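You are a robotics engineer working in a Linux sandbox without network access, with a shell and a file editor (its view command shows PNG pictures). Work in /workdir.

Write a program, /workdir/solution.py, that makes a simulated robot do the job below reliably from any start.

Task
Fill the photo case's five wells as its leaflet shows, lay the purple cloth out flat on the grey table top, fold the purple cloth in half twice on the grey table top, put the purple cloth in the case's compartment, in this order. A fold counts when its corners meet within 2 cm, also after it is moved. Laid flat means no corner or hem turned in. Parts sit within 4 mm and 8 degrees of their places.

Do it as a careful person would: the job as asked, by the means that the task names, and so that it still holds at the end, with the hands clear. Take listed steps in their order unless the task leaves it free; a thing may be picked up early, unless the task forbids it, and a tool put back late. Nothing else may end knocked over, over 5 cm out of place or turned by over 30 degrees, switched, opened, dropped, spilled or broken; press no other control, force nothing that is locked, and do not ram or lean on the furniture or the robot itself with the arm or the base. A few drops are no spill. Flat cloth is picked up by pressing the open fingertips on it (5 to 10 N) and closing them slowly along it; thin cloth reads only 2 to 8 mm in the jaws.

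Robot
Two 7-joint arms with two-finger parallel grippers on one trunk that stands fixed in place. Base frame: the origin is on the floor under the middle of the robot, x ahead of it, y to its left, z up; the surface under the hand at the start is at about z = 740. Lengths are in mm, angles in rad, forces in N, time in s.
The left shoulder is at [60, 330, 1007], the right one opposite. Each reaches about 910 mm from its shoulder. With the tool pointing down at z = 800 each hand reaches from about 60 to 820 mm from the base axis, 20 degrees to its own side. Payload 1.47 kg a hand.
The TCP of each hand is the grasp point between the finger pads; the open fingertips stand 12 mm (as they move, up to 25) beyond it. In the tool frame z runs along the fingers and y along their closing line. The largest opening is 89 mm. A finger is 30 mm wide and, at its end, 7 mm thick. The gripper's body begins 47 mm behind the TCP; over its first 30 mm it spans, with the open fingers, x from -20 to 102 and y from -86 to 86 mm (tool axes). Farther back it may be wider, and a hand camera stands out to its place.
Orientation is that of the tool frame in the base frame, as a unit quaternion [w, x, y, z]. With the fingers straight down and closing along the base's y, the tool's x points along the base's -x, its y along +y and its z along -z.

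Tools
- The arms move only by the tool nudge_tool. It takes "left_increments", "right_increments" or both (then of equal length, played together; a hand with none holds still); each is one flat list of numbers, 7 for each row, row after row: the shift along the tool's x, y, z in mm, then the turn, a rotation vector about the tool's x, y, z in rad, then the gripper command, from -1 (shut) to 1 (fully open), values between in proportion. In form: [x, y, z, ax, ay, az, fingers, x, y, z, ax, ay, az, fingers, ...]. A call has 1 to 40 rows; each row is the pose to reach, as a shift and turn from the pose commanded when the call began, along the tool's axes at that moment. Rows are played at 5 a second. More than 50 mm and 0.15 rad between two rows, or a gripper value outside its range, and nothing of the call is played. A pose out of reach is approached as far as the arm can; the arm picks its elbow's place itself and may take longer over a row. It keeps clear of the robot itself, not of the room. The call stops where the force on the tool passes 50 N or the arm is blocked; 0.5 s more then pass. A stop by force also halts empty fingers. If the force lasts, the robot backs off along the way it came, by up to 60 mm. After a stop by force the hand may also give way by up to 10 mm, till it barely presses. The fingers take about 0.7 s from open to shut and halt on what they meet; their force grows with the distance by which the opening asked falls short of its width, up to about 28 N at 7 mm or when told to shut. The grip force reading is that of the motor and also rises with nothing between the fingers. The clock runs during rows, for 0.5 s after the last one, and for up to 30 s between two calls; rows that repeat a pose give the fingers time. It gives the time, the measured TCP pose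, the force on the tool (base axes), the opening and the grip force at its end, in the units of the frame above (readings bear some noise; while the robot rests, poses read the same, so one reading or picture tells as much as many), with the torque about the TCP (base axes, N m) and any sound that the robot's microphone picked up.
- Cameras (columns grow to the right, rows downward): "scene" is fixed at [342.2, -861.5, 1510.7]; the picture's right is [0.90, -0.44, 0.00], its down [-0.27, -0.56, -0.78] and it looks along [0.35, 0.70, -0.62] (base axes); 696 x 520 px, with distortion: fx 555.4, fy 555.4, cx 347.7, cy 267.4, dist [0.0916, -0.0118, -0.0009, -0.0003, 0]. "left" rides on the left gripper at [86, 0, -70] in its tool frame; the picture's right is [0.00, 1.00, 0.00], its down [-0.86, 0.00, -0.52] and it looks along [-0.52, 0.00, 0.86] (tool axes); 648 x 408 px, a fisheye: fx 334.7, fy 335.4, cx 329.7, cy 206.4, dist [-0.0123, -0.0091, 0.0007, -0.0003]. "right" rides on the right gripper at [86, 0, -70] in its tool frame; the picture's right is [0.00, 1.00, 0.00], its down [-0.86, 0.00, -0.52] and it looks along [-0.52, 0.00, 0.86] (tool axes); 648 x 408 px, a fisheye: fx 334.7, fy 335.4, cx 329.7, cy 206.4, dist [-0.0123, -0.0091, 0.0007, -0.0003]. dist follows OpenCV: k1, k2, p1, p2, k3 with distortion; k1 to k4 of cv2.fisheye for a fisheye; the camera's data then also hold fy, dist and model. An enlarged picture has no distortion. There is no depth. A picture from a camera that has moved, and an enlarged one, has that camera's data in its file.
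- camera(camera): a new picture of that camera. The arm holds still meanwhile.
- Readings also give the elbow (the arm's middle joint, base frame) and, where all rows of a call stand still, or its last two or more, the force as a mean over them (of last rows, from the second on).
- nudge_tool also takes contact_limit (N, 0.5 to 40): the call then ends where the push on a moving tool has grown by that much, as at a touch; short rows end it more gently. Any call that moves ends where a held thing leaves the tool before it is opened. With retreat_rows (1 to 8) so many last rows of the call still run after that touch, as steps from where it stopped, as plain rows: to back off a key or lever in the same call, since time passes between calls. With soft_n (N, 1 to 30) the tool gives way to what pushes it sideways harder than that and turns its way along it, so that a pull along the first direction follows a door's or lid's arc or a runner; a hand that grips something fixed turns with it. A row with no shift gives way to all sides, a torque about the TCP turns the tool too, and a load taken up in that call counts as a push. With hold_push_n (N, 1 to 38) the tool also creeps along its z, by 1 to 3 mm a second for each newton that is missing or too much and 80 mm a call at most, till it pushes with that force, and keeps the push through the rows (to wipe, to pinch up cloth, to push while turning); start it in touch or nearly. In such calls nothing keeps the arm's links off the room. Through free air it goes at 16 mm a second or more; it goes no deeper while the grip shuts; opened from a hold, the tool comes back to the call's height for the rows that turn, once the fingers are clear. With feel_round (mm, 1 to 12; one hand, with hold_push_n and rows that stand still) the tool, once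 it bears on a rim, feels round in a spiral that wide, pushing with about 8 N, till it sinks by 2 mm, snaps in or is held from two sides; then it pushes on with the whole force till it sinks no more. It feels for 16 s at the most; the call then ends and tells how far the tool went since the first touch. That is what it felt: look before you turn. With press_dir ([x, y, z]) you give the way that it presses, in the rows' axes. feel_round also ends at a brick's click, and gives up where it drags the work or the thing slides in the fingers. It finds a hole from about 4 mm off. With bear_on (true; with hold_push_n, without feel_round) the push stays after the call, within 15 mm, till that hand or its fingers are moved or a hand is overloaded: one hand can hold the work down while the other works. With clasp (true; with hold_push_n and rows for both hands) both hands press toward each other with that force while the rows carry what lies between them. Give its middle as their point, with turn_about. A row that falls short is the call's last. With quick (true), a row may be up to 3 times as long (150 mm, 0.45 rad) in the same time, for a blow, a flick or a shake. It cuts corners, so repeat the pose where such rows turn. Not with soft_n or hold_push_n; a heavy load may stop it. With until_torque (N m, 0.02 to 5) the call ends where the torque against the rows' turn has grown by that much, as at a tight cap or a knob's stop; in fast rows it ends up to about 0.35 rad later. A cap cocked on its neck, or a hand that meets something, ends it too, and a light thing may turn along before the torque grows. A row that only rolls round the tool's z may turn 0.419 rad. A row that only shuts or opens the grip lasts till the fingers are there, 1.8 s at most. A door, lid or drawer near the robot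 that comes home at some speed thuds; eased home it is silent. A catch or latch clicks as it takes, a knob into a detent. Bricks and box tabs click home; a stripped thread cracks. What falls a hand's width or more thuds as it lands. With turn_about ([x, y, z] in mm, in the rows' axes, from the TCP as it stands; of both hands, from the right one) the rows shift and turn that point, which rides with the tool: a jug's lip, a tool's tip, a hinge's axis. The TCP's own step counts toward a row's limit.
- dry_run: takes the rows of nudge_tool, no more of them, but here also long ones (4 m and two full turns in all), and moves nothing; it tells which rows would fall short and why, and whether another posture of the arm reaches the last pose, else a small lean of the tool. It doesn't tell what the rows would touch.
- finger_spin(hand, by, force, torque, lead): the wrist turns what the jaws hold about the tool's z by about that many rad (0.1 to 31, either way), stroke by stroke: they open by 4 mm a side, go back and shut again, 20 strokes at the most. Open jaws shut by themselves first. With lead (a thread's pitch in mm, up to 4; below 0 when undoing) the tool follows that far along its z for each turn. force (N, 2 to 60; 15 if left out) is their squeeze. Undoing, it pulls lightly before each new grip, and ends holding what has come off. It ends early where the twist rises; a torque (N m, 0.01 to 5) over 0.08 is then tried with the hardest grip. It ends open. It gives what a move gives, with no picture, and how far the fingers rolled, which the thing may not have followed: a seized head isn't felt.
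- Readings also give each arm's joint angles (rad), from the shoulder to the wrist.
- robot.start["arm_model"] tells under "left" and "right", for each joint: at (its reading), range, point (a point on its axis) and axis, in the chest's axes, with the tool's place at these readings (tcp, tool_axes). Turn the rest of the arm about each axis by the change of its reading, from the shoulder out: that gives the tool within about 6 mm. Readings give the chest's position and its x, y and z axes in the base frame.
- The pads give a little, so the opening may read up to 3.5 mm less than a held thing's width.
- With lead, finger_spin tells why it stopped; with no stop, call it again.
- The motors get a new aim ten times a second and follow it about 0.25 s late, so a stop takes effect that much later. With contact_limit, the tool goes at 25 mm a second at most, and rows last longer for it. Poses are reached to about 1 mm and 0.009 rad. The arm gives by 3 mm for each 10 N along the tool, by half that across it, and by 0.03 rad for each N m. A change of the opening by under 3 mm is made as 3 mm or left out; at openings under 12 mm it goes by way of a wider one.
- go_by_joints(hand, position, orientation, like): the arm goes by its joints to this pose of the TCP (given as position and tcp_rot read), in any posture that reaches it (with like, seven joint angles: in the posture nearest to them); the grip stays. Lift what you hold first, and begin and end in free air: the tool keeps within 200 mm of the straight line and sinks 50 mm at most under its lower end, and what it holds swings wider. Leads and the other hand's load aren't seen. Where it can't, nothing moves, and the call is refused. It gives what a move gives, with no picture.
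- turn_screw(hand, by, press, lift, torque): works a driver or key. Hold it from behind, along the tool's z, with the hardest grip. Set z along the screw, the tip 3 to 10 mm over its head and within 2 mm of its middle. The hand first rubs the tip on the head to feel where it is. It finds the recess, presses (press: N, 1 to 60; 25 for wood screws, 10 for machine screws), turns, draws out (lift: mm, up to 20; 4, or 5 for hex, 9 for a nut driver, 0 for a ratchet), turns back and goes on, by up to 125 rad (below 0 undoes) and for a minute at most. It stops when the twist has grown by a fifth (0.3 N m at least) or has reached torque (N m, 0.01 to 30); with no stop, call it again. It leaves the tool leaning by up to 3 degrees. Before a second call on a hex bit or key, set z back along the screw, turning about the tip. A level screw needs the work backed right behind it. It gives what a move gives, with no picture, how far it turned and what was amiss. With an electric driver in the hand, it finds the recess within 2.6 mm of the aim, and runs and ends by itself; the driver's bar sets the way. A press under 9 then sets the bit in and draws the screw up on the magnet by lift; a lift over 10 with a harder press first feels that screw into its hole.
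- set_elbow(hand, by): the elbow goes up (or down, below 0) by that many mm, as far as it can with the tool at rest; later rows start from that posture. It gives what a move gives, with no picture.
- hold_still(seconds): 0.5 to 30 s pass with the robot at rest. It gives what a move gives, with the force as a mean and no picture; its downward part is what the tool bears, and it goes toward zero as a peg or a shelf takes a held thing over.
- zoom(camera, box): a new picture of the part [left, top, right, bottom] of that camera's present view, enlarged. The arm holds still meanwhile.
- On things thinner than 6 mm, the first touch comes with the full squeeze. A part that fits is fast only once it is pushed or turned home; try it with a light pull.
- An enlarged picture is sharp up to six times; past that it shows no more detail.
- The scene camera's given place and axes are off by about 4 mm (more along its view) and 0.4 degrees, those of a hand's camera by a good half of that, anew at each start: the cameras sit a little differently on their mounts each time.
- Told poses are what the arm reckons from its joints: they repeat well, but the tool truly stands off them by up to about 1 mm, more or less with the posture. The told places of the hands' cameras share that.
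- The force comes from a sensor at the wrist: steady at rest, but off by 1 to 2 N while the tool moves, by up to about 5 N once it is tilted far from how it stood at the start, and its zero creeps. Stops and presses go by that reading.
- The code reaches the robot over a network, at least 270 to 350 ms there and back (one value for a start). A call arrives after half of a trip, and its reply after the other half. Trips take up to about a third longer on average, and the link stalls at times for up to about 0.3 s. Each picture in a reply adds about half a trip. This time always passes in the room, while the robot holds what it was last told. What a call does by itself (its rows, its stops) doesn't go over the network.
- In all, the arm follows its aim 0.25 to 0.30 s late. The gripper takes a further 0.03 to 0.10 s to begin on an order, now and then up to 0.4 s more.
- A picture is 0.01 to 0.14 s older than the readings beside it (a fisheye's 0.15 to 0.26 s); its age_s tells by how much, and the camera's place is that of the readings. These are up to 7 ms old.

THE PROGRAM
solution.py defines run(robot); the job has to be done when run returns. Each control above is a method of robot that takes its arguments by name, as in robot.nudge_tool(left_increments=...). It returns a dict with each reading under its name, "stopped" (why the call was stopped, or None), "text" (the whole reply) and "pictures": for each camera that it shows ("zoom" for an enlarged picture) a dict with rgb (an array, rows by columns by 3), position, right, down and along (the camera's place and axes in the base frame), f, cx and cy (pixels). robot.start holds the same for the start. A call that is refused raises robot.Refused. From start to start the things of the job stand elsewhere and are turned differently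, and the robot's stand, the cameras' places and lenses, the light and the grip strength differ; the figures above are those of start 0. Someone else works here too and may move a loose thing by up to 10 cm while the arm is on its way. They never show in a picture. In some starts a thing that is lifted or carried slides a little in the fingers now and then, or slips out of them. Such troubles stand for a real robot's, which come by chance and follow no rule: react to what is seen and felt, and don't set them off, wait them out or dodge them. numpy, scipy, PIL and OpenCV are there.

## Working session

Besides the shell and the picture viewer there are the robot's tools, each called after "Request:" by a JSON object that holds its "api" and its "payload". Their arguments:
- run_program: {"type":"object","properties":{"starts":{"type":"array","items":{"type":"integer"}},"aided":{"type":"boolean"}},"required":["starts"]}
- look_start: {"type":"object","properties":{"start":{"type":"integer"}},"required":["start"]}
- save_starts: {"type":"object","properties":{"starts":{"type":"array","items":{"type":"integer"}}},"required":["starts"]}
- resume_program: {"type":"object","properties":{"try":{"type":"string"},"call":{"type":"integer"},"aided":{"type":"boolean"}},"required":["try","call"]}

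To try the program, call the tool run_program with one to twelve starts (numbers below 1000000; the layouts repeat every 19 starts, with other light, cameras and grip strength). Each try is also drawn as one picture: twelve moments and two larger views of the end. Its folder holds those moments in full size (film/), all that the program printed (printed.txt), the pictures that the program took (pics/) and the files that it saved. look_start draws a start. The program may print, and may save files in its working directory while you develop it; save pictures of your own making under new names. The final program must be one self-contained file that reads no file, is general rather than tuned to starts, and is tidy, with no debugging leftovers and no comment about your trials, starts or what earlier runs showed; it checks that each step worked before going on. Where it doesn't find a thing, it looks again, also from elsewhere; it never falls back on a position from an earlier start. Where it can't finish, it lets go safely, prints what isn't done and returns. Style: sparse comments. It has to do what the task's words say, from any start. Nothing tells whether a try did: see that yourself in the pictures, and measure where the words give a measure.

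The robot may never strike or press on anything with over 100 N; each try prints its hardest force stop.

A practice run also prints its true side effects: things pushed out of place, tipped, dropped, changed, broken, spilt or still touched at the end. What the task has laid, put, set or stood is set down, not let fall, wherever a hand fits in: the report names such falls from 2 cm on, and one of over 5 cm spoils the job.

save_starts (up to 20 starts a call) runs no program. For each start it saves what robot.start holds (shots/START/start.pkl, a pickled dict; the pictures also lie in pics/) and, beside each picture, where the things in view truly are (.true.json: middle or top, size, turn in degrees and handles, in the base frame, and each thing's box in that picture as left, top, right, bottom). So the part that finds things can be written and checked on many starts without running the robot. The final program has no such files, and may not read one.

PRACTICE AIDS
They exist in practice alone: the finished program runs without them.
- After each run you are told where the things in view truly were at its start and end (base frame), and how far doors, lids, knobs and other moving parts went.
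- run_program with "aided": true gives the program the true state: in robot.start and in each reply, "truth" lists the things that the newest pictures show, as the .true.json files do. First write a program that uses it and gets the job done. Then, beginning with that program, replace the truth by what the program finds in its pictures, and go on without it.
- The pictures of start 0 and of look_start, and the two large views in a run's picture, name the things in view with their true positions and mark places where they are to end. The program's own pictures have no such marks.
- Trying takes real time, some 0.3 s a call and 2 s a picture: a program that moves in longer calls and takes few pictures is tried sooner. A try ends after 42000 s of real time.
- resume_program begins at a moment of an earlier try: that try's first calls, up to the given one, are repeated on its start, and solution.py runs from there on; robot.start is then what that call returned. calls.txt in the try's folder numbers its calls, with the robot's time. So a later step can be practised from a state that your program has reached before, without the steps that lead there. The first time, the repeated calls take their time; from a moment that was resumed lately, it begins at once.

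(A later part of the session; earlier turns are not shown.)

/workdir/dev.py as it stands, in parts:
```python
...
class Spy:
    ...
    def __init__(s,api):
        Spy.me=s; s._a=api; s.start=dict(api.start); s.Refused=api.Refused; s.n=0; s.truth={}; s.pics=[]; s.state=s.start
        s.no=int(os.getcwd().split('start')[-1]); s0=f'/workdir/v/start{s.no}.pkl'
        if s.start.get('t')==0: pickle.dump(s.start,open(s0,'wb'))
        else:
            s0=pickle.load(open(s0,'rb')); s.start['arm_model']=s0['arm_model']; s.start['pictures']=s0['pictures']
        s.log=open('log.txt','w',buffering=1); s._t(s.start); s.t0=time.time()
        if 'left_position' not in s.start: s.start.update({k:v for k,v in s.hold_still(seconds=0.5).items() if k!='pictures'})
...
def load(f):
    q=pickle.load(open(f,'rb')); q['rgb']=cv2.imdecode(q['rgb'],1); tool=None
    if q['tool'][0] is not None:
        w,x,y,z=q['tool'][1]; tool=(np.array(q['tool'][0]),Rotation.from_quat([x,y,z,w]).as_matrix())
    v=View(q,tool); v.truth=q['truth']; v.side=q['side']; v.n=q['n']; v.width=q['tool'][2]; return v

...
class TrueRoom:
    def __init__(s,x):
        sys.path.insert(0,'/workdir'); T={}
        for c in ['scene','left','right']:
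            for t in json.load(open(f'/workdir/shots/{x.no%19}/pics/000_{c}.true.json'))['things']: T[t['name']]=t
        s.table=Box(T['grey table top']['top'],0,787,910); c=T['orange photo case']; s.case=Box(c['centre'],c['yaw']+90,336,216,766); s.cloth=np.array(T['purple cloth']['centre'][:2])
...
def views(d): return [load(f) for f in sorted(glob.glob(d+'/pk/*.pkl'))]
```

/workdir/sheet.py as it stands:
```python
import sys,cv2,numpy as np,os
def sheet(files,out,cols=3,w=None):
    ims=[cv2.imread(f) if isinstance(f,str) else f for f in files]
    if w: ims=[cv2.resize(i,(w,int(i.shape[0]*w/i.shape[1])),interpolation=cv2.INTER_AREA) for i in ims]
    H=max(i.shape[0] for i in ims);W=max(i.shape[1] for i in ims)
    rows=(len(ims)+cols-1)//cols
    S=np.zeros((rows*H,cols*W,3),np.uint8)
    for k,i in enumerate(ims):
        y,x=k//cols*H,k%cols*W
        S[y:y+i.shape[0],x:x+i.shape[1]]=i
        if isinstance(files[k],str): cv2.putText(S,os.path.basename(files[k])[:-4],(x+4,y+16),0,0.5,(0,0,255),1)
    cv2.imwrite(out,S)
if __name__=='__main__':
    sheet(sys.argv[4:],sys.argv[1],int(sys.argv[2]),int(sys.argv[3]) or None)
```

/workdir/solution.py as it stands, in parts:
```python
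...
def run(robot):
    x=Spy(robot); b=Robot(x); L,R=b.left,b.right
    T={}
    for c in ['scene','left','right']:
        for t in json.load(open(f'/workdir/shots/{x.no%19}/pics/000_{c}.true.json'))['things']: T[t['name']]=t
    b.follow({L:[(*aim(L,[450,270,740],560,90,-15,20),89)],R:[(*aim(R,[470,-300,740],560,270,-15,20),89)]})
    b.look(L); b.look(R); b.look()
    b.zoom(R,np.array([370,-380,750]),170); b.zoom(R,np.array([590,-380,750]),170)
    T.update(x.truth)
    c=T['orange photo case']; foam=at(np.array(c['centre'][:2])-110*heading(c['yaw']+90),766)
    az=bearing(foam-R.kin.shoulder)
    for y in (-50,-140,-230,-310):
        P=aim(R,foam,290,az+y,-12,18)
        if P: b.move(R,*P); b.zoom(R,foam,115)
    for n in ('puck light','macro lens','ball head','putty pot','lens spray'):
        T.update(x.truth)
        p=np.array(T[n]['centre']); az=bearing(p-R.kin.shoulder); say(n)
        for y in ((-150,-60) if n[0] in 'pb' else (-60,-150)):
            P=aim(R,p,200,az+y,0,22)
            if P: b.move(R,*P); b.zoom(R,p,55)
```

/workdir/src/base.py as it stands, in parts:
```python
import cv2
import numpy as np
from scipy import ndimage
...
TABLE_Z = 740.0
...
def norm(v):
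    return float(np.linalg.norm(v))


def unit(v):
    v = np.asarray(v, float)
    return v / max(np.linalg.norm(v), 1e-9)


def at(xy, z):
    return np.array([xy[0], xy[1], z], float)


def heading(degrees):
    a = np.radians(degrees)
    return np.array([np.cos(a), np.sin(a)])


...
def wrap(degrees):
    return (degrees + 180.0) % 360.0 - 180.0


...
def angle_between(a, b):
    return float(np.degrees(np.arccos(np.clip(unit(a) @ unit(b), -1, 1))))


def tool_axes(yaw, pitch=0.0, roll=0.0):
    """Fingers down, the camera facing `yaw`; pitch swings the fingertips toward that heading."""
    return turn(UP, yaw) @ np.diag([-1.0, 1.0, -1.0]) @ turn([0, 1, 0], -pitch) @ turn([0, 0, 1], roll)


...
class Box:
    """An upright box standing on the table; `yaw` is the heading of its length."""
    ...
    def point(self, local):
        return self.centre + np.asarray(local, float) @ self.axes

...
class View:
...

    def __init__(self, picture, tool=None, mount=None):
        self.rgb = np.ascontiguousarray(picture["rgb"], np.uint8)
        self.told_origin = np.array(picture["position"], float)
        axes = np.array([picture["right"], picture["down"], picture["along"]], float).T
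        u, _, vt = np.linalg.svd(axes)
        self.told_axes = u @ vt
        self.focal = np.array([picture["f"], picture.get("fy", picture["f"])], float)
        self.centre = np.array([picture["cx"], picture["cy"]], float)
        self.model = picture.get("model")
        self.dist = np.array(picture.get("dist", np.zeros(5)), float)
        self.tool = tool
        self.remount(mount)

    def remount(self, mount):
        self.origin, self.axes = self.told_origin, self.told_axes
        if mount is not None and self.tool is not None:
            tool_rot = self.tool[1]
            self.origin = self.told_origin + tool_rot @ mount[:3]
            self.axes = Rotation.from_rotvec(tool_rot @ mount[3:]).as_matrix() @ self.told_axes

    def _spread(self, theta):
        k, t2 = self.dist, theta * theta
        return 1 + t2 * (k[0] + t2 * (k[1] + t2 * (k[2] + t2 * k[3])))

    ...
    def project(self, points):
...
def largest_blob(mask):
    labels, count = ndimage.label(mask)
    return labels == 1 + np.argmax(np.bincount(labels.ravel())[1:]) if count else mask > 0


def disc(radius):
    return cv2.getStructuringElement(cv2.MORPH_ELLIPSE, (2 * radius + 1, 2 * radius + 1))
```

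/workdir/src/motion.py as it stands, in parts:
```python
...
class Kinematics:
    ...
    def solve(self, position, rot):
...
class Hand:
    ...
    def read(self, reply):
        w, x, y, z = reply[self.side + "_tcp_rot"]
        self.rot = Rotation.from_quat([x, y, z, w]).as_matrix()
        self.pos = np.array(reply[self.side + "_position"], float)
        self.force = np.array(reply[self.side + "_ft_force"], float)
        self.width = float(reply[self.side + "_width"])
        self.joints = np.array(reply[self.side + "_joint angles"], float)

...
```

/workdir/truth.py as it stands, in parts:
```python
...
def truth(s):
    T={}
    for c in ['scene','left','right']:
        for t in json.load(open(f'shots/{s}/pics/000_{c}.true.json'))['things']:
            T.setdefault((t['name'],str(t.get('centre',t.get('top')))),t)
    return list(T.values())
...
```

View /workdir/v/a.png

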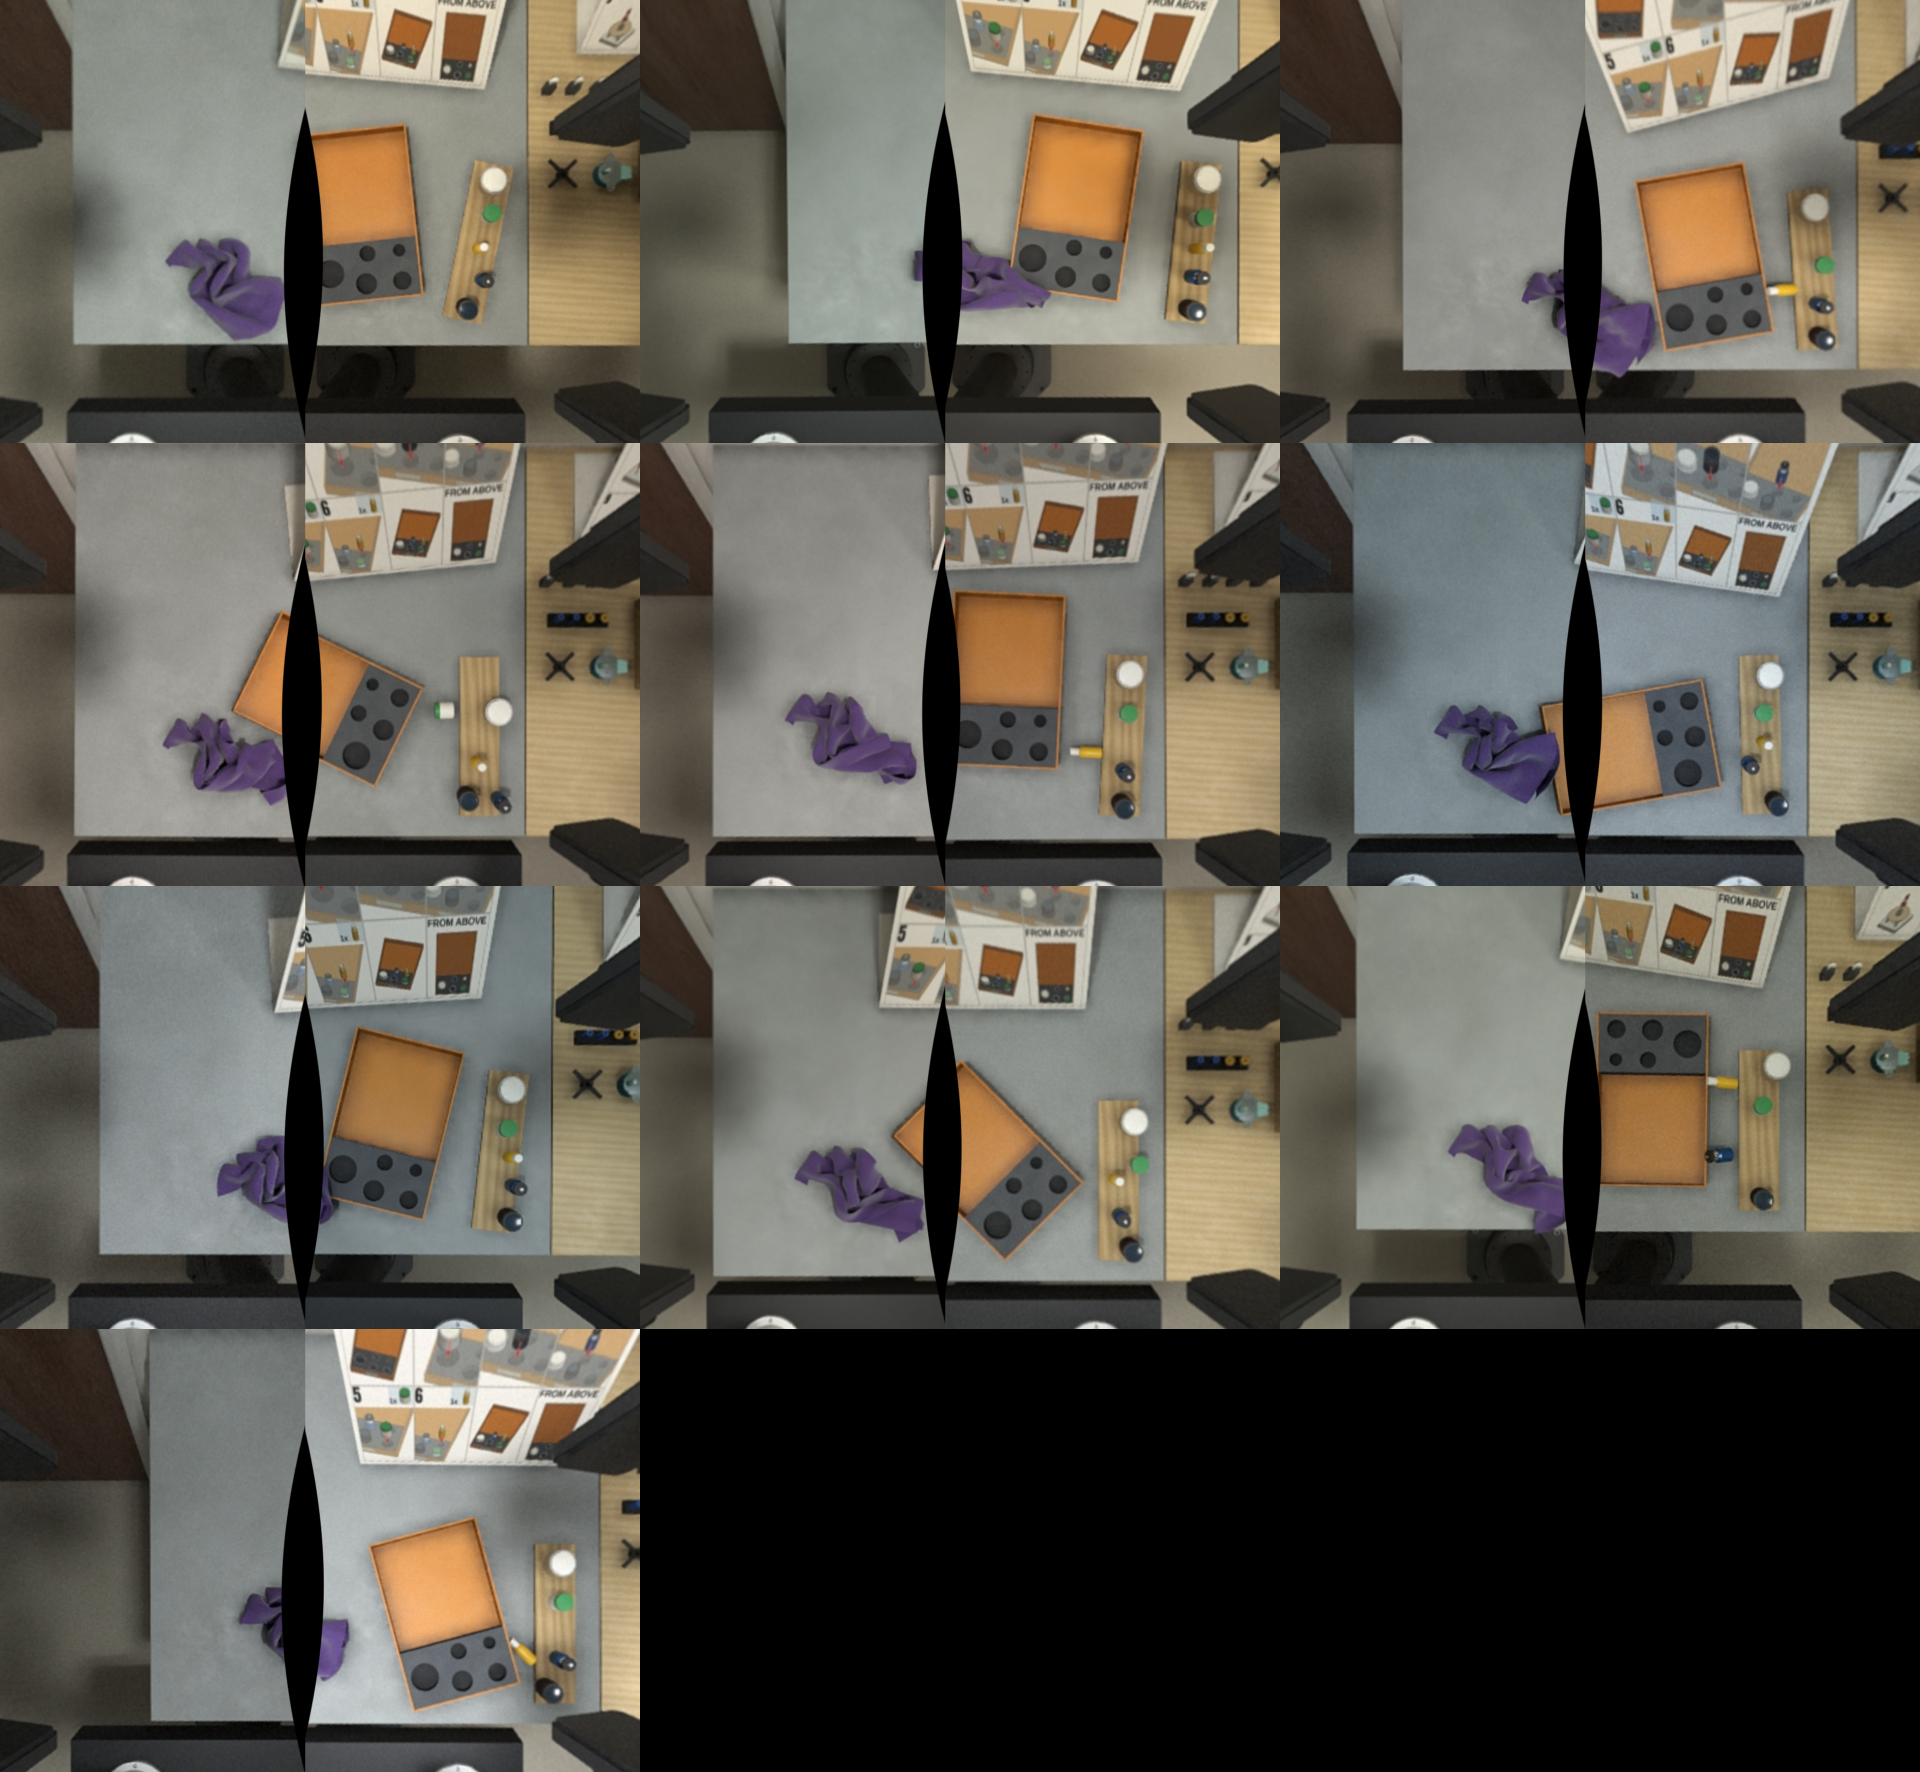

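```bash
cd /workdir && cat > t3.py <<'E'
exec(open('dev.py').read())
np.set_printoptions(precision=2,suppress=True,linewidth=200)
def samp(v,P):
    p=v.project(P); ok=(p>3).all(-1)&(p<np.array(v.rgb.shape[1::-1])-3).all(-1); p=p[ok].astype(int)
    return v.rgb[p[:,1],p[:,0]].astype(float)
def f(c,w): 
    l=np.log(c+8)-np.log(w+8); return np.c_[l[:,0]-l[:,1],l[:,1]-l[:,2],l[:,1]]
rs=np.random.RandomState(0)
for d in sorted(glob.glob('runs/015*')):
    V=views(d); L,R=V[:2]; T=V[-1].truth
    tb=Box(T['grey table top']['top'],0,787,910); c=T['orange photo case']; cs=Box(c['centre'],c['yaw']+90,336,216); b=T['narrow plywood board']; bd=Box(b['centre'],b['yaw']+90,320,80)
    U=rs.uniform(-1,1,(3000,2)); P=tb.point(U*[230,450]-[160,0]); P=P[(cs.gap(P)>20)&(bd.gap(P)>30)]
    z=lambda P,h:np.c_[P,np.full(len(P),h)]
    w=np.median(samp(R,z(P,740)),0)
    print(d[-2:],w,np.median(samp(L,z(P,740)),0))
    for v in (R,V[5],V[6]):
        s='   '
        for n,Q in (('tab',z(P,740)),('or',z(cs.point(U*95+[56,0]),745)),('foam',z(cs.point(U*[45,95]-[110,0]),766)),('brd',z(bd.point(U*[150,35]),749))):
            a=samp(v,Q)
            if len(a)>60: s+=f"{n} {np.median(f(a,w),0)} "
        print(s)
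E
python3 t3.py
```

```text
19 [150. 149. 138.] [150. 156. 148.]
   tab [-0.    0.01  0.  ] or [ 0.39  0.55 -0.08] foam [-0.01 -0.04 -0.53] brd [ 0.16  0.28 -0.08] 
   tab [-0.   -0.    0.23] or [ 0.39  0.6  -0.02] foam [-0.01 -0.04 -0.4 ] 
   tab [-0.01 -0.    0.13] or [ 0.37  0.55 -0.01] foam [-0.01 -0.04 -0.59] 
20 [162. 162. 149.] [150. 159. 151.]
   tab [ 0. -0.  0.] or [ 0.4   0.6  -0.14] foam [ 0.   -0.04 -0.5 ] brd [ 0.18  0.29 -0.32] 
   tab [ 0.   -0.    0.23] or [0.39 0.63 0.01] foam [ 0.   -0.04 -0.32] 
   tab [ 0.01 -0.    0.08] or [0.35 0.54 0.07] foam [ 0.01 -0.03 -0.6 ] 
21 [152.5 153.  146. ] [145. 146. 140.]
   tab [ 0. -0.  0.] or [ 0.37  0.5  -0.06] foam [ 0.   -0.04 -0.49] brd [ 0.16  0.28 -0.12] 
   tab [ 0.   -0.    0.41] or [0.23 0.59 0.26] foam [-0.   -0.04 -0.16] brd [ 0.18  0.3  -0.07] 
   tab [ 0.   -0.    0.18] or [0.33 0.53 0.16] foam [ 0.   -0.04 -0.38] brd [ 0.19  0.3  -0.25] 
22 [140. 141. 134.] [154. 153. 147.]
   tab [ 0.   -0.01  0.  ] or [ 0.37  0.48 -0.09] foam [-0.   -0.05 -0.53] brd [ 0.17  0.28 -0.04] 
   tab [ 0.   -0.    0.14] or [0.38 0.53 0.06] foam [-0.   -0.05 -0.39] brd [0.17 0.28 0.12] 
   tab [ 0.   -0.01  0.1 ] or [0.36 0.48 0.  ] foam [-0.   -0.05 -0.48] brd [ 0.19  0.3  -0.35] 
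23 [141. 142. 140.] [153. 151. 146.]
   tab [-0.01  0.01  0.  ] or [ 0.39  0.56 -0.21] foam [-0.01 -0.03 -0.59] brd [ 0.16  0.29 -0.08] 
   tab [-0.    0.01  0.17] or [ 0.41  0.64 -0.11] foam [-0.01 -0.03 -0.39] 
   tab [-0.    0.01  0.24] or [0.39 0.59 0.02] foam [-0.01 -0.03 -0.51] 
24 [135. 146. 152.] [121. 134. 139.]
   tab [-0. -0.  0.] or [ 0.35  0.43 -0.03] foam [-0.01 -0.05 -0.54] brd [ 0.16  0.27 -0.07] 
   tab [ 0.   -0.    0.17] or [0.35 0.45 0.17] foam [-0.01 -0.05 -0.31] brd [0.17 0.3  0.  ] 
   tab [ 0.   -0.    0.23] or [0.35 0.42 0.18] foam [-0.01 -0.05 -0.32] brd [ 0.18  0.3  -0.35] 
25 [120. 130. 131.] [142. 149. 150.]
   tab [ 0.01 -0.    0.  ] or [ 0.4   0.54 -0.11] foam [-0.   -0.05 -0.51] brd [ 0.17  0.28 -0.06] 
   tab [ 0.01 -0.    0.2 ] or [ 0.43  0.62 -0.17] foam [-0.   -0.05 -0.37] 
   tab [ 0.01 -0.    0.22] or [0.39 0.56 0.11] foam [ 0.   -0.05 -0.45] 
26 [141. 146. 141.] [144. 146. 140.]
   tab [ 0. -0.  0.] or [ 0.37  0.47 -0.09] foam [-0.   -0.04 -0.52] brd [ 0.17  0.28 -0.04] 
   tab [ 0.   -0.01  0.16] or [0.39 0.59 0.02] foam [ 0.   -0.04 -0.45] brd [ 0.2   0.32 -0.16] 
   tab [ 0.   -0.01  0.22] or [0.38 0.51 0.08] foam [-0.   -0.04 -0.41] brd [ 0.2   0.32 -0.34] 
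27 [120. 124. 117.] [146. 150. 141.]
   tab [-0.  0.  0.] or [ 0.36  0.48 -0.09] foam [-0.01 -0.03 -0.58] brd [ 0.16  0.29 -0.01] 
   tab [ 0.01  0.02 -0.12] or [0.35 0.49 0.13] foam [-0.   -0.03 -0.5 ] 
   tab [0.01 0.   0.17] or [ 0.37  0.51 -0.01] foam [ 0.   -0.02 -0.82] 
28 [172. 178. 179.] [127. 132. 131.]
   tab [0.   0.01 0.  ] or [ 0.36  0.47 -0.06] foam [-0.   -0.04 -0.48] brd [ 0.16  0.28 -0.22] 
   tab [0.   0.   0.14] or [0.35 0.6  0.02] foam [-0.   -0.04 -0.46] brd [ 0.17  0.28 -0.55] 
   tab [ 0.    0.01 -0.1 ] or [0.36 0.53 0.  ] foam [-0.   -0.04 -0.55] brd [ 0.17  0.27 -0.51] 
```

```bash
cd /workdir && python3 - <<'E'
import re
s=open('src/base.py').read()
s=s.replace('''    def __init__(self, picture, tool=None, mount=None):
        self.rgb = np.ascontiguousarray(picture["rgb"], np.uint8)
''','''    def __init__(self, picture, tool=None, mount=None, cast=(0, 0, 0)):
        self.rgb = np.ascontiguousarray(picture["rgb"], np.uint8)
        self.size = np.array(self.rgb.shape[1::-1])
        self.cast = cast
''')
s=s.replace('''    def _spread(self, theta):''','''    @cached_property
    def raw_tone(self):
        red, green, blue = cv2.split(np.log((cv2.GaussianBlur(self.rgb.astype(np.float32), (0, 0), 0.8) + 8) / 160))
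        return cv2.merge([red - green, green - blue, (red + green + blue) / 3])

    def tone_at(self, pixels):
        """Logs of red over green, green over blue and brightness; NaN outside the picture."""
        flat = np.asarray(pixels, np.float32).reshape(-1, 2)
        rows = np.zeros((len(flat) // 1024 + 1, 1024, 2), np.float32)
        rows.reshape(-1, 2)[:len(flat)] = np.clip(flat, -9, 9999)
        tone = cv2.remap(self.raw_tone, rows, None, cv2.INTER_LINEAR, borderValue=(np.nan,) * 3)
        return tone.reshape(-1, 3)[:len(flat)].reshape(np.shape(pixels)[:-1] + (3,)) - np.float32(self.cast)

    def tone(self, points):
        return self.tone_at(self.project(points))

    def _spread(self, theta):''')
s=s.replace("import cv2\n","from functools import cached_property\n\nimport cv2\n",1)
s=s.replace('''def at(xy, z):
    return np.array([xy[0], xy[1], z], float)''','''def at(xy, z):
    xy = np.asarray(xy, float)[..., :2]
    return np.concatenate([xy, np.broadcast_to(z, xy.shape[:-1])[..., None]], -1)''')
s=s.replace('''    return np.array([np.cos(a), np.sin(a)])''','''    return np.stack([np.cos(a), np.sin(a)], -1)''')
s=s.replace('''    return v / max(np.linalg.norm(v), 1e-9)''','''    return v / np.maximum(np.linalg.norm(v, axis=-1, keepdims=True), 1e-9)''')
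s=s.replace('''def tool_axes(''','''def lattice(low, high, step):
    """Points of a grid, x along its columns."""
    return np.dstack(np.meshgrid(np.arange(low[0], high[0], step), np.arange(low[1], high[1], step))).astype(float)


def tool_axes(''')
open('src/base.py','w').write(s)
E
cat > src/roomsee.py <<'E'


def ramp(value, zero, one):
    return np.clip((value - zero) / (one - zero), 0, 1)


def near(value, middle, half_width):
    return ramp(np.abs(value - middle), 1.5 * half_width, 0.5 * half_width)


COLOURS = {
    "orange": lambda rg, gb, light: ramp(rg + gb, 0.58, 0.7) * ramp(rg, 0.08, 0.16),
    "wood": lambda rg, gb, light: near(rg, 0.17, 0.08) * near(gb, 0.29, 0.13),
    "foam": lambda rg, gb, light: near(rg, 0, 0.08) * near(gb, -0.05, 0.08) * ramp(light, -0.15, -0.4),
    "purple": lambda rg, gb, light: ramp(gb, -0.12, -0.28) * ramp(rg, 0.02, 0.1),
    "green": lambda rg, gb, light: ramp(rg, -0.15, -0.35) * ramp(gb, 0.08, 0.22),
    "yellow": lambda rg, gb, light: ramp(gb - 2.2 * rg, -0.02, 0.15) * ramp(gb, 0.25, 0.5) * ramp(rg, -0.1, 0),
    "blue": lambda rg, gb, light: ramp(rg + gb, -0.06, -0.3) * ramp(rg, 0.0, -0.08),
    "black": lambda rg, gb, light: ramp(light, -0.45, -0.8) * ramp(rg - gb, 0.45, 0.3),
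    "white": lambda rg, gb, light: near(rg, 0.02, 0.08) * near(gb, 0.03, 0.12) * ramp(light, -0.2, 0.3),
    "cream": lambda rg, gb, light: near(rg, 0.04, 0.09) * near(gb, 0.08, 0.12) * ramp(light, -0.7, -0.1),
}


def likeness(tone, colour):
    """From 0 to 1; a half where the picture shows nothing."""
    return np.nan_to_num(COLOURS[colour](*np.moveaxis(tone, -1, 0)), nan=0.5)


def find_edges(view, points, outward, reach, contrast):
    """Pixels of the best edge within `reach` mm of each point, with normals and weights per pixel."""
    pixels = view.project(points)
    tangent = view.project(points + outward) - pixels
    scale = view.focal[0] / np.linalg.norm(points - view.origin, axis=1)
    normals = unit(tangent)
    steps = np.linspace(-1, 1, 31)
    offsets = np.maximum(reach * scale, 3)[:, None] * steps
    probes = pixels[:, None] + normals[:, None] * offsets[..., None]
    gap = normals[:, None] * np.maximum(offsets[:, -1] / 12, 1.2)[:, None, None]
    strength = np.nan_to_num(contrast(view.tone_at(probes - gap) - view.tone_at(probes + gap))) * (1 - 0.5 * steps ** 2)
    best, rows = np.clip(strength.argmax(1), 1, 29), np.arange(len(points))
    before, peak, after = (strength[rows, best + k] for k in (-1, 0, 1))
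    fine = np.clip((before - after) / np.minimum(2 * (before - 2 * peak + after), -1e-9), -1, 1)
    found = pixels + normals * (offsets[rows, best] + fine * offsets[:, 16])[:, None]
    return found, normals, ramp(peak, 0.02, 0.1) / scale


def any_step(change):
    return np.linalg.norm(change, axis=-1)


def darker_inside(change):
    return -change[..., 2]


def warmer_inside(change):
    return change[..., 0] + change[..., 1]


def fit_edges(views, outline, guess, reaches, contrast, slack=None):
    """Fit `outline(values, view) -> points, outward` to the pictures; also gives the share of it that was seen."""
    values = guess = np.array(guess, float)
    slack = np.full(len(guess), 1e3) if slack is None else np.array(slack, float)

    def misses(trial):
        shapes = [outline(trial, view)[0] for view in views]
        return np.concatenate([((view.project(shape) - found) * normals).sum(1) * weight
                               for view, shape, (found, normals, weight) in zip(views, shapes, edges)])

    for reach in reaches:
        edges = [find_edges(view, *outline(values, view), reach, contrast) for view in views]
        for _ in range(3):
            trust = 1 / np.sqrt(1 + (misses(values) / (reach / 4)) ** 2)
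            values = least_squares(lambda trial: np.r_[misses(trial) * trust, (trial - guess) / slack],
                                   values, method="lm", diff_step=1e-6, max_nfev=2 * len(values) + 3).x
    sharp = np.concatenate([weight for _, _, weight in edges]) > 0
    return values, float(np.mean(sharp & (np.abs(misses(values)) < reaches[-1] / 3)))


# ---------------------------------------------------------------- seeing the room

TABLE_SIZE = (787.0, 910.0)
CASE_SIZE, CASE_TOP, CASE_FLOOR = (336.0, 216.0), TABLE_Z + 26, TABLE_Z + 5
COMPARTMENT_AT, COMPARTMENT_SIZE = (56.0, 0.0), (216.0, 208.0)
FOAM_AT, FOAM_SIZE, FOAM_TOP = (-108.0, 0.0), (112.0, 208.0), TABLE_Z + 24
BOARD_SIZE, BOARD_TOP = (320.0, 80.0), TABLE_Z + 9
FIELD = (np.array([120.0, -760.0]), np.array([1000.0, 640.0]))


def colour_cast(view):
    """The tint of the grey table top, the commonest in the middle of the work space."""
    tone = view.tone(at(lattice((380, -350), (750, 350), 5), TABLE_Z)).reshape(-1, 3) + view.cast
    tint = tone[np.abs(tone).max(1) < 0.4, :2]
    middle = np.median(tint, axis=0)
    return np.r_[np.median(tint[np.abs(tint - middle).max(1) < 0.06], axis=0), 0]


def find_table(left_view, right_view):
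    grid = lattice(*FIELD, 2)
    left, right = (view.tone(at(grid, TABLE_Z)) for view in (left_view, right_view))
    xs, ys = grid[0, :, 0], grid[:, 0, 1]
    light = np.median(np.nan_to_num(np.where(ys[:, None] > 0, left[..., 2], right[..., 2]))[np.abs(ys) < 330], axis=0)
    rise = ndimage.minimum_filter1d(light, 13, origin=-6)[3:] - light[:-3]
    front = xs[np.argmax(rise * (xs[:-3] < 480))] + 3
    strip = (xs > front + 10) & (xs < front + 480)
    wood = np.median(likeness(right[:, strip], "wood"), axis=1)
    light = np.median(np.nan_to_num(left[:, strip, 2]), axis=1)
    seam = ndimage.uniform_filter1d(wood, 61, origin=30) * (wood - np.roll(wood, -4))
    brink = np.roll(np.abs(light - np.roll(light, -4)), -int(TABLE_SIZE[1] / 2))
    side = ys[np.argmax((seam + np.minimum(brink, 0.3)) * (ys < -300))] + 4
    return Box([front + TABLE_SIZE[0] / 2, side + TABLE_SIZE[1] / 2], 0, *TABLE_SIZE)


def match_box(view, table, z, size, panels):
    """The best place on the table for a box with panels (colour, middle, size, weight), and its score."""
    step, half = 5.0, 5.0 * np.ceil(np.hypot(*size) / 10 + 3)
    low, high = table.centre - table.half, table.centre + table.half - [200, 0]
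    grid, stencil = lattice(low - half, high + half, step), lattice((-half, -half), (half + 1, half + 1), step)
    tone, on_table = view.tone(at(grid, z)), table.gap(grid) < 0
    fields = {colour: np.float32(np.where(on_table, 2 * likeness(tone, colour) - 1, -1)) for colour, *_ in panels}
    best = (-np.inf,)
    for yaw in range(-180, 180, 3):
        box, score = Box([0, 0], yaw, *size), 0
        for colour, middle, extent, weight in panels:
            cover = np.float32(ramp(Box(box.point(middle), yaw, *extent).gap(stencil), step / 2, -step / 2))
            score = score + weight * cv2.matchTemplate(fields[colour], cover, cv2.TM_CCORR) / cover.sum()
        row, column = np.unravel_index(score.argmax(), score.shape)
        if score[row, column] > best[0]:
            best = (score[row, column], Box(grid[row, column] + half, yaw, *size, z))
    return best


def refine_box(views, box, reaches):
    def outline(values, view):
        moved = Box(values[:2], values[2], *2 * box.half)
        return at(moved.outline(24), box.top), at(np.tile(heading(values[2] + np.arange(90, 361, 90)), (24, 1)), 0)

    values, seen = fit_edges(views, outline, [*box.centre, box.yaw], reaches, warmer_inside)
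    return Box(values[:2], values[2], *2 * box.half, box.top), seen


def find_case(view, table):
    score, case = match_box(view, table, CASE_TOP, CASE_SIZE,
                            [("orange", (58, 0), (220, 216), 0.7), ("foam", FOAM_AT, FOAM_SIZE, 0.3)])
    return refine_box([view], case, (14, 7, 4))[0] if score > 0.35 else None


def find_board(view, table):
    score, board = match_box(view, table, BOARD_TOP, BOARD_SIZE, [("wood", (0, 0), BOARD_SIZE, 1.0)])
    return refine_box([view], board, (10, 5))[0] if score > -0.2 else None


def find_leaflet(views, table, known):
    """The footprint of the printed stand at the back, the largest stretch of busy pattern there."""
    grid = lattice(table.centre - table.half + [300, 15], table.centre + table.half - [90, 15], 3)
    busy = np.zeros(grid.shape[:2], bool)
    for view in views:
        light = view.tone(at(grid, TABLE_Z))[..., 2]
        plain = np.nanmedian(light[:, :40])
        light = np.nan_to_num(light, nan=plain)
        brightest = ndimage.maximum_filter(light, 5)
        busy |= (brightest - ndimage.minimum_filter(light, 5) > 0.2) & (brightest > plain + 0.03) & view.clear(at(grid, TABLE_Z))
    for box in known:
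        busy &= box.gap(grid) > 25
    blob = largest_blob(cv2.morphologyEx(cv2.morphologyEx(np.uint8(busy), cv2.MORPH_CLOSE, disc(10)), cv2.MORPH_OPEN, disc(12)))
    return grid, busy, blob


def ring(centre, radius, count=48):
    outward = at(heading(np.arange(count) * 360 / count), 0)
    return centre + radius * outward, outward


def find_wells(view, case):
    """Rows of x, y, radius for the five dark circles in the foam, the widest first."""
    foam = Box(case.point(FOAM_AT), case.yaw, *FOAM_SIZE)
    local = lattice(-foam.half, foam.half, 1)
    light = np.nan_to_num(view.tone(at(foam.point(local), FOAM_TOP))[..., 2], nan=-0.5)
    slopes = [np.clip(ndimage.gaussian_filter(light, 1, order=order), -0.06, 0.06) for order in ((0, 1), (1, 0))]
    radii, stencil = np.arange(10, 31, 1.0), lattice((-33, -33), (34, 34), 1)
    scores = []
    for radius in radii:
        band = ramp(np.abs(np.linalg.norm(stencil, axis=2) - radius), 1.2, 0)
        scores.append(sum(cv2.filter2D(slope, -1, band * unit(stencil)[..., k] / band.sum(), borderType=cv2.BORDER_CONSTANT)
                          for k, slope in enumerate(slopes)))
    scores, wells = np.array(scores), []
    for _ in range(5):
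        size, row, column = np.unravel_index(scores.argmax(), scores.shape)
        if scores[size, row, column] < 0.025:
            return None
        wells.append([*foam.point(local[row, column]), radii[size]])
        scores[:, np.linalg.norm(local - local[row, column], axis=2) < radii[size] + 14] = 0
    return np.array(sorted(wells, key=lambda well: -well[2]))
E
echo base motion roomsee clothsee cloth > src/ORDER
cat > t3.py <<'E'
exec(open('dev.py').read())
np.set_printoptions(precision=1,suppress=True,linewidth=200)
CAL={}
for d in sorted(glob.glob('runs/015*')):
    V=views(d); L,R=V[:2]; T=V[-1].truth; t0=time.time()
    cr=colour_cast(R); cl=colour_cast(L)
    for v in V: v.cast=cl if v.side=='left' else cr
    tb=find_table(L,R); cs=find_case(R,tb); bd=find_board(R,tb)
    c=T['orange photo case']; b=T['narrow plywood board']
    print(d[-2:],tb.centre-T['grey table top']['top'][:2],cs.centre-c['centre'][:2],round(wrap(cs.yaw-90-c['yaw']),1),bd.centre-b['centre'][:2],round(wrap(2*(bd.yaw-90-b['yaw']))/2,1),round(time.time()-t0,1))
    W=[v for v in V[5:9] if v.origin[2]>1000]
    wells=np.mean([find_wells(v,cs) for v in W],0)
    def outline(p,view):
        view.remount(np.r_[p[:3],p[3:6]/1000])
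        rs=[ring(at(w[:2],p[6]),w[2]) for w in p[7:].reshape(5,3)]
        return np.vstack([r[0] for r in rs]),np.vstack([r[1] for r in rs])
    p,seen=fit_edges(W,outline,np.r_[np.full(6,0.01),FOAM_TOP,wells.ravel()],(7,3,1.2),darker_inside,[3,3,3,4,4,4]+[100]*16)
    w=p[7:].reshape(5,3); ct=Box(c['centre'],c['yaw']+90,336,216)
    print('   ',len(W),p[:7],round(seen,2),w[:,2]*2,ct.local(w[:,:2]).ravel(),round(time.time()-t0,1))
    CAL[d]=(np.r_[p[:3],p[3:6]/1000],cr)
pickle.dump(CAL,open('v/cal.pkl','wb'))
E
python3 t3.py
```

```text
19 [-8.5 -7. ] [-3.9 -4.8] 0.2 [-3.  -1.8] 0.2 0.7
    4 [  1.6   1.5  -0.5   0.5   2.8   0.6 758.3] 0.97 [55.3 41.6 36.6 31.8 24.7] [-107.9   68.6 -134.5   -1.1 -135.4  -72.9  -75.    -9.2  -74.9  -72.8] 1.8
20 [-6.5  1. ] [-1.7  5.1] 0.6 [-0.4  6.5] 0.3 0.7
    4 [ -3.2   0.8  -0.8   0.5  -1.5  -0.5 762.6] 1.0 [55.1 41.4 36.4 31.7 24.7] [-107.4   67.8 -133.3   -1.8 -133.8  -73.2  -74.1   -9.5  -73.6  -72.7] 2.0
21 [-8.5 -9. ] [-4.1 -2.8] -0.0 [-1.6 -1.1] 0.8 0.7
    4 [ -0.1   0.8  -0.1   0.    0.4   0.  793.4] 1.0 [48.7 36.6 32.2 27.9 21.7] [-108.3   62.  -131.7    0.5 -132.5  -62.8  -79.3   -6.6  -79.2  -62.7] 1.8
22 [-6.5 -1. ] [-0.4  0. ] 0.0 [-0.6  2.9] 0.1 0.6
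    4 [ -1.2  -0.2  -0.2  -1.   -0.7  -0.4 777.8] 1.0 [51.2 38.5 33.8 29.4 22.9] [-108.1   64.  -132.8   -0.6 -133.7  -67.1  -77.7   -8.2  -77.6  -67. ] 1.6
23 [-13.5  -5. ] [-6.5  3.5] 0.3 [-3.2  4.3] 0.2 0.7
    4 [  0.2   0.8  -0.4  -1.7  -0.9  -0.6 754.1] 1.0 [57.2 43.  37.7 32.8 25.5] [-109.8   73.2 -136.9    0.9 -137.5  -73.3  -75.3   -7.2  -75.   -72.9] 1.7
24 [ -8.5 -11. ] [ 1.9 -5.2] -0.2 [-1.  -2.4] 0.4 0.9
    4 [  2.5  -0.5   0.4   1.5   1.1   0.1 772.3] 1.0 [52.3 39.3 34.5 30.1 23.4] [-108.7   65.8 -133.7   -0.2 -134.4  -68.1  -77.4   -7.8  -77.2  -67.9] 2.0
25 [-4.5 -7. ] [-1.6 -1. ] 0.3 [-0.7  0.4] -0.6 0.7
    4 [  0.2   0.    0.5   1.3   1.7   0.2 761.1] 1.0 [54.9 41.3 36.3 31.6 24.6] [-108.1   67.4 -134.3   -1.8 -135.1  -72.9  -75.3   -9.7  -75.1  -72.8] 1.9
26 [-10.5  -3. ] [-2.1  2.1] -0.1 [-2.2  5.4] 0.1 1.0
    4 [ -1.1   0.8  -0.4  -1.4  -1.7  -0.3 752. ] 1.0 [56.8 42.7 37.5 32.6 25.3] [-107.5   72.1 -134.9    0.3 -135.9  -73.5  -73.7   -8.1  -73.7  -73.5] 2.1
27 [-8.5 -5. ] [-0.2  1.8] 0.2 [-2.3  4. ] 0.1 0.6
    2 [ -0.5   1.6  -0.1  -0.8  -0.5  -0.3 755.8] 1.0 [56.3 42.4 37.3 32.5 25.3] [-109.4   69.7 -136.4   -1.5 -137.2  -74.5  -75.7   -9.6  -75.5  -74.3] 1.2
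28 [-10.5  -5. ] [-4.3 -0.2] 0.1 [-3.4  2.4] 0.4 0.7
    4 [  1.2   0.3  -0.4  -3.1   1.   -1.4 748.4] 1.0 [57.1 43.  37.8 32.8 25.5] [-107.8   70.9 -135.2   -1.1 -136.2  -75.1  -73.8   -9.4  -73.8  -75. ] 1.6
```

```bash
cd /workdir && python3 - <<'E'
s=open('src/roomsee.py').read()
s=s.replace('''        for _ in range(3):
            trust = 1 / np.sqrt(1 + (misses(values) / (reach / 4)) ** 2)
            values = least_squares(lambda trial: np.r_[misses(trial) * trust, (trial - guess) / slack],
                                   values, method="lm", diff_step=1e-6, max_nfev=2 * len(values) + 3).x
''','''        miss, step = misses(values), np.zeros(len(values))
        slopes = np.array([misses(values + nudge) - miss for nudge in np.eye(len(values)) / 100]).T * 100
        for _ in range(8):
            trusted = slopes.T / (1 + ((miss + slopes @ step) / (reach / 4)) ** 2)
            step = -np.linalg.solve(trusted @ slopes + np.diag(slack ** -2), trusted @ miss + (values - guess) / slack ** 2)
        values = values + step
''')
s=s.replace("    front = xs[np.argmax(rise * (xs[:-3] < 480))] + 3","    front = xs[np.argmax(rise * (xs[:-3] < 480))] + 3")
open('src/roomsee.py','w').write(s)
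E
sed -i 's/\[3,3,3,4,4,4\]+\[100\]\*16/[3,3,3,4,4,4,0.01]+[100]*15/' t3.py; python3 t3.py; python3 -c "
exec(open('dev.py').read())
V=views('runs/015_start23'); R=V[1]
print(R.tone(at(np.c_[np.arange(180,220,2.),np.full(20,-300)],740))[:,2].round(2), V[-1].truth['grey table top'])"
```

```text
19 [-8.5 -7. ] [-3.8 -4.8] 0.2 [-3.  -1.8] 0.2 0.7
    4 [  1.1   1.4  -0.7   0.6   2.5   0.6 764. ] 0.98 [54.2 40.8 35.9 31.2 24.3] [-108.    67.2 -134.    -1.1 -134.9  -71.5  -75.7   -9.1  -75.6  -71.4] 1.2
20 [-6.5  1. ] [-1.7  5.2] 0.6 [-0.4  6.5] 0.2 0.6
    4 [ -3.4   0.8  -0.9   0.5  -1.5  -0.5 764. ] 1.0 [54.8 41.2 36.3 31.6 24.5] [-107.4   67.5 -133.2   -1.8 -133.7  -72.9  -74.2   -9.4  -73.8  -72.4] 1.0
21 [-8.5 -9. ] [-3.9 -3. ] -0.1 [-1.6 -1.1] 0.8 0.6
    4 [  2.9   0.7   0.8  -0.4   1.2  -0.2 764. ] 1.0 [54.1 40.7 35.7 31.  24.1] [-108.2   68.8 -134.3    0.5 -135.1  -69.9  -76.    -7.4  -75.9  -69.7] 1.0
22 [-6.5 -1. ] [-0.5  0. ] 0.0 [-0.6  2.9] 0.1 0.6
    4 [  0.1  -0.2   0.2  -1.1  -0.3  -0.5 764. ] 1.0 [53.8 40.4 35.5 30.9 24. ] [-108.    67.2 -133.9   -0.6 -134.8  -70.4  -76.    -8.6  -76.   -70.3] 1.1
23 [-13.5  -5. ] [-6.5  3.5] 0.3 [-3.2  4.3] 0.2 0.6
    4 [ -0.8   0.7  -0.6  -1.8  -0.9  -0.7 764. ] 0.99 [55.4 41.6 36.5 31.8 24.7] [-109.8   70.9 -136.     0.9 -136.6  -70.9  -76.5   -6.9  -76.1  -70.5] 1.1
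24 [ -8.5 -11. ] [ 1.7 -5.3] -0.1 [-1.1 -2.5] 0.4 0.7
    4 [  3.1  -0.4   1.    1.7   1.5   0.1 764. ] 1.0 [53.8 40.4 35.5 31.  24. ] [-108.7   67.6 -134.3   -0.3 -135.1  -70.   -76.5   -8.   -76.3  -69.8] 1.2
25 [-4.5 -7. ] [-1.6 -0.9] 0.3 [-0.7  0.4] -0.7 0.7
    4 [ -0.    0.    0.4   1.3   1.6   0.2 764. ] 1.0 [54.3 40.9 36.  31.3 24.4] [-108.1   66.7 -134.1   -1.8 -134.9  -72.2  -75.6   -9.6  -75.5  -72. ] 1.2
26 [-10.5  -3. ] [-2.1  2.1] -0.1 [-2.2  5.3] 0.1 0.6
    4 [ -2.1   0.8  -0.6  -1.2  -2.1  -0.3 764. ] 1.0 [54.6 41.  36.  31.3 24.3] [-107.6   69.2 -133.9    0.4 -134.9  -70.5  -75.2   -7.7  -75.2  -70.5] 1.1
27 [-8.5 -5. ] [-0.3  1.8] 0.2 [-2.3  4. ] 0.1 0.6
    2 [ -1.2   1.6  -0.3  -0.8  -0.7  -0.3 764. ] 1.0 [54.8 41.2 36.3 31.6 24.6] [-109.4   67.8 -135.7   -1.4 -136.4  -72.5  -76.7   -9.3  -76.5  -72.3] 0.8
28 [-10.5  -5. ] [-4.3 -0.2] 0.1 [-3.4  2.4] 0.4 0.7
    4 [ -0.2   0.2  -1.   -3.2   0.8  -1.2 764. ] 1.0 [54.2 40.8 35.9 31.2 24.3] [-107.9   67.4 -133.9   -1.  -134.8  -71.4  -75.6   -9.   -75.5  -71.3] 1.2
[-2.08 -2.05 -1.84 -1.4  -0.98 -0.72 -0.54 -0.33 -0.14 -0.05 -0.02 -0.02
 -0.02 -0.01 -0.02 -0.03 -0.03 -0.04 -0.05 -0.05] {'name': 'grey table top', 'top': [598.0, -10.0, 740.0], 'size': [910.0, 787.0], 'yaw': 90.0}
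```

```bash
cd /workdir && sed -i 's/TABLE_SIZE = (787.0, 910.0)/TABLE_SIZE = (797.0, 920.0)/' src/roomsee.py && python3 - <<'E'
s=open('src/roomsee.py').read()
s=s.replace("    rise = ndimage.minimum_filter1d(light, 13, origin=-6)[3:] - light[:-3]","    rise = np.exp(ndimage.minimum_filter1d(light, 13, origin=-6)[3:]) - np.exp(light[:-3])")
open('src/roomsee.py','w').write(s)
s=open('t3.py').read()
s=s.replace("[3,3,3,4,4,4,0.01]+[100]*15","[5,5,5,4,4,4,0.01]+[100,100,0.001]*5").replace("    def outline","    wells[:,2]=np.array([54.4,40.9,36,31.3,24.3])/2\n    def outline")
open('t3.py','w').write(s)
E
python3 t3.py | cut -c1-60
cat > t4.py <<'E'
exec(open('dev.py').read())
from sheet import sheet
CAL=pickle.load(open('v/cal.pkl','rb'))
NAMES=('puck light','macro lens','ball head','putty pot','lens spray')
def partviews(d):
    V=views(d); out={}
    for v in V:
        if v.side=='right': v.remount(CAL[d][0]); v.cast=CAL[d][1]
    for n in NAMES:
        c=np.array(V[-1].truth[n]['centre']); out[n]=[v for v in V[5:] if norm(v.project(c)-324)<40 and v.origin[2]<1000]
    return V,out
if __name__=='__main__':
  ims=[]
  for s,n,b in ((23,4,87),(22,3,96),(27,2,90),(21,4,93)):
    V,P=partviews(f'runs/015_start{s}'); t=V[-1].truth[NAMES[n]]; print(t)
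    a=at(heading(b)*np.sin(np.radians(t['tilt'])),np.cos(np.radians(t['tilt']))); c=np.array(t['centre'])
    for v in P[NAMES[n]]:
        e=unit(np.cross(a,v.origin-c)); g=lattice((-40,-25),(40,25),1/8)
        im=cv2.remap(v.rgb,v.project(c+g[...,:1]*a+g[...,1:]*e).astype(np.float32),None,cv2.INTER_CUBIC)[:,:,::-1].copy()
        for k in range(0,640,40):
            for j in range(0,400,40): cv2.circle(im,(k,j),2 if (k==320 or j==200) else 1,(0,0,255),-1)
        cv2.putText(im,f"{angle_between(a,v.origin-c):.0f}",(5,25),0,0.8,(0,0,255),2); ims.append(im)
  sheet(ims,'v/a.png',2)
E
python3 t4.py
```

```text
19 [-1.5 -2. ] [-3.8 -4.8] 0.2 [-3.1 -1.9] 0.2 0.6
    4 [  1.4   1.5  -1.3   0.8   2.3   0.7 764. ] 0.98 [54.4
20 [-1.5  4. ] [-1.7  5.2] 0.6 [-0.4  6.5] 0.2 0.7
    4 [ -4.2   0.8   1.2   0.8  -0.8  -0.4 764. ] 1.0 [54.4 
21 [-3.5 -4. ] [-3.9 -3. ] -0.1 [-1.6 -1.1] 0.8 0.6
    4 [  3.7   0.7  -1.1  -0.3   0.7  -0.1 764. ] 1.0 [54.4 
22 [-1.5  0. ] [-0.4  0. ] 0.0 [-0.6  3. ] 0.1 0.6
    4 [  1.2  -0.3  -3.3  -1.3  -0.3  -0.5 764. ] 1.0 [54.4 
23 [-6.5  0. ] [-6.5  3.5] 0.3 [-3.2  4.3] 0.2 0.6
    4 [ -2.3   0.8   3.8  -1.6  -0.6  -0.7 764. ] 0.99 [54.4
24 [ 2.5 -4. ] [ 1.6 -5.3] -0.1 [-1.1 -2.4] 0.4 0.6
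    4 [  4.4  -0.4  -2.2   1.7   1.    0.1 764. ] 1.0 [54.4 
25 [ 0.5 -2. ] [-1.6 -0.9] 0.3 [-0.7  0.4] -0.7 0.6
    4 [ -0.   -0.    0.4   1.3   1.6   0.2 764. ] 1.0 [54.4 
26 [-3.5  2. ] [-2.1  2.1] -0.1 [-2.2  5.4] 0.1 0.6
    4 [ -2.4   0.9   0.   -1.   -1.6  -0.3 764. ] 1.0 [54.4 
27 [-3.5  0. ] [-0.3  1.8] 0.2 [-2.3  4. ] 0.1 0.7
    2 [ -2.    1.6   1.9  -0.7  -0.3  -0.2 764. ] 1.0 [54.4 
28 [-3.5 -2. ] [-4.3 -0.2] 0.1 [-3.5  2.4] 0.4 0.7
    4 [  0.    0.2  -1.8  -3.2   0.9  -1.2 764. ] 1.0 [54.4 
{'name': 'lens spray', 'centre': [378.0, -309.0, 751.0], 'size': [22.0, 22.0, 62.0], 'yaw': 177.0, 'tilt': 90, 'foot_top_z': [736.0, 766.0]}
{'name': 'putty pot', 'centre': [458.0, -302.0, 756.0], 'size': [34.0, 34.0, 36.0], 'yaw': 6.0, 'tilt': 89, 'foot_top_z': [737.0, 776.0]}
{'name': 'ball head', 'centre': [455.0, -292.0, 766.0], 'size': [29.0, 29.0, 56.0], 'yaw': -69.0, 'tilt': 58, 'foot_top_z': [737.0, 795.0]}
{'name': 'lens spray', 'centre': [414.0, -410.0, 762.0], 'size': [22.0, 22.0, 62.0], 'yaw': -175.0, 'tilt': 67, 'foot_top_z': [738.0, 785.0]}
```

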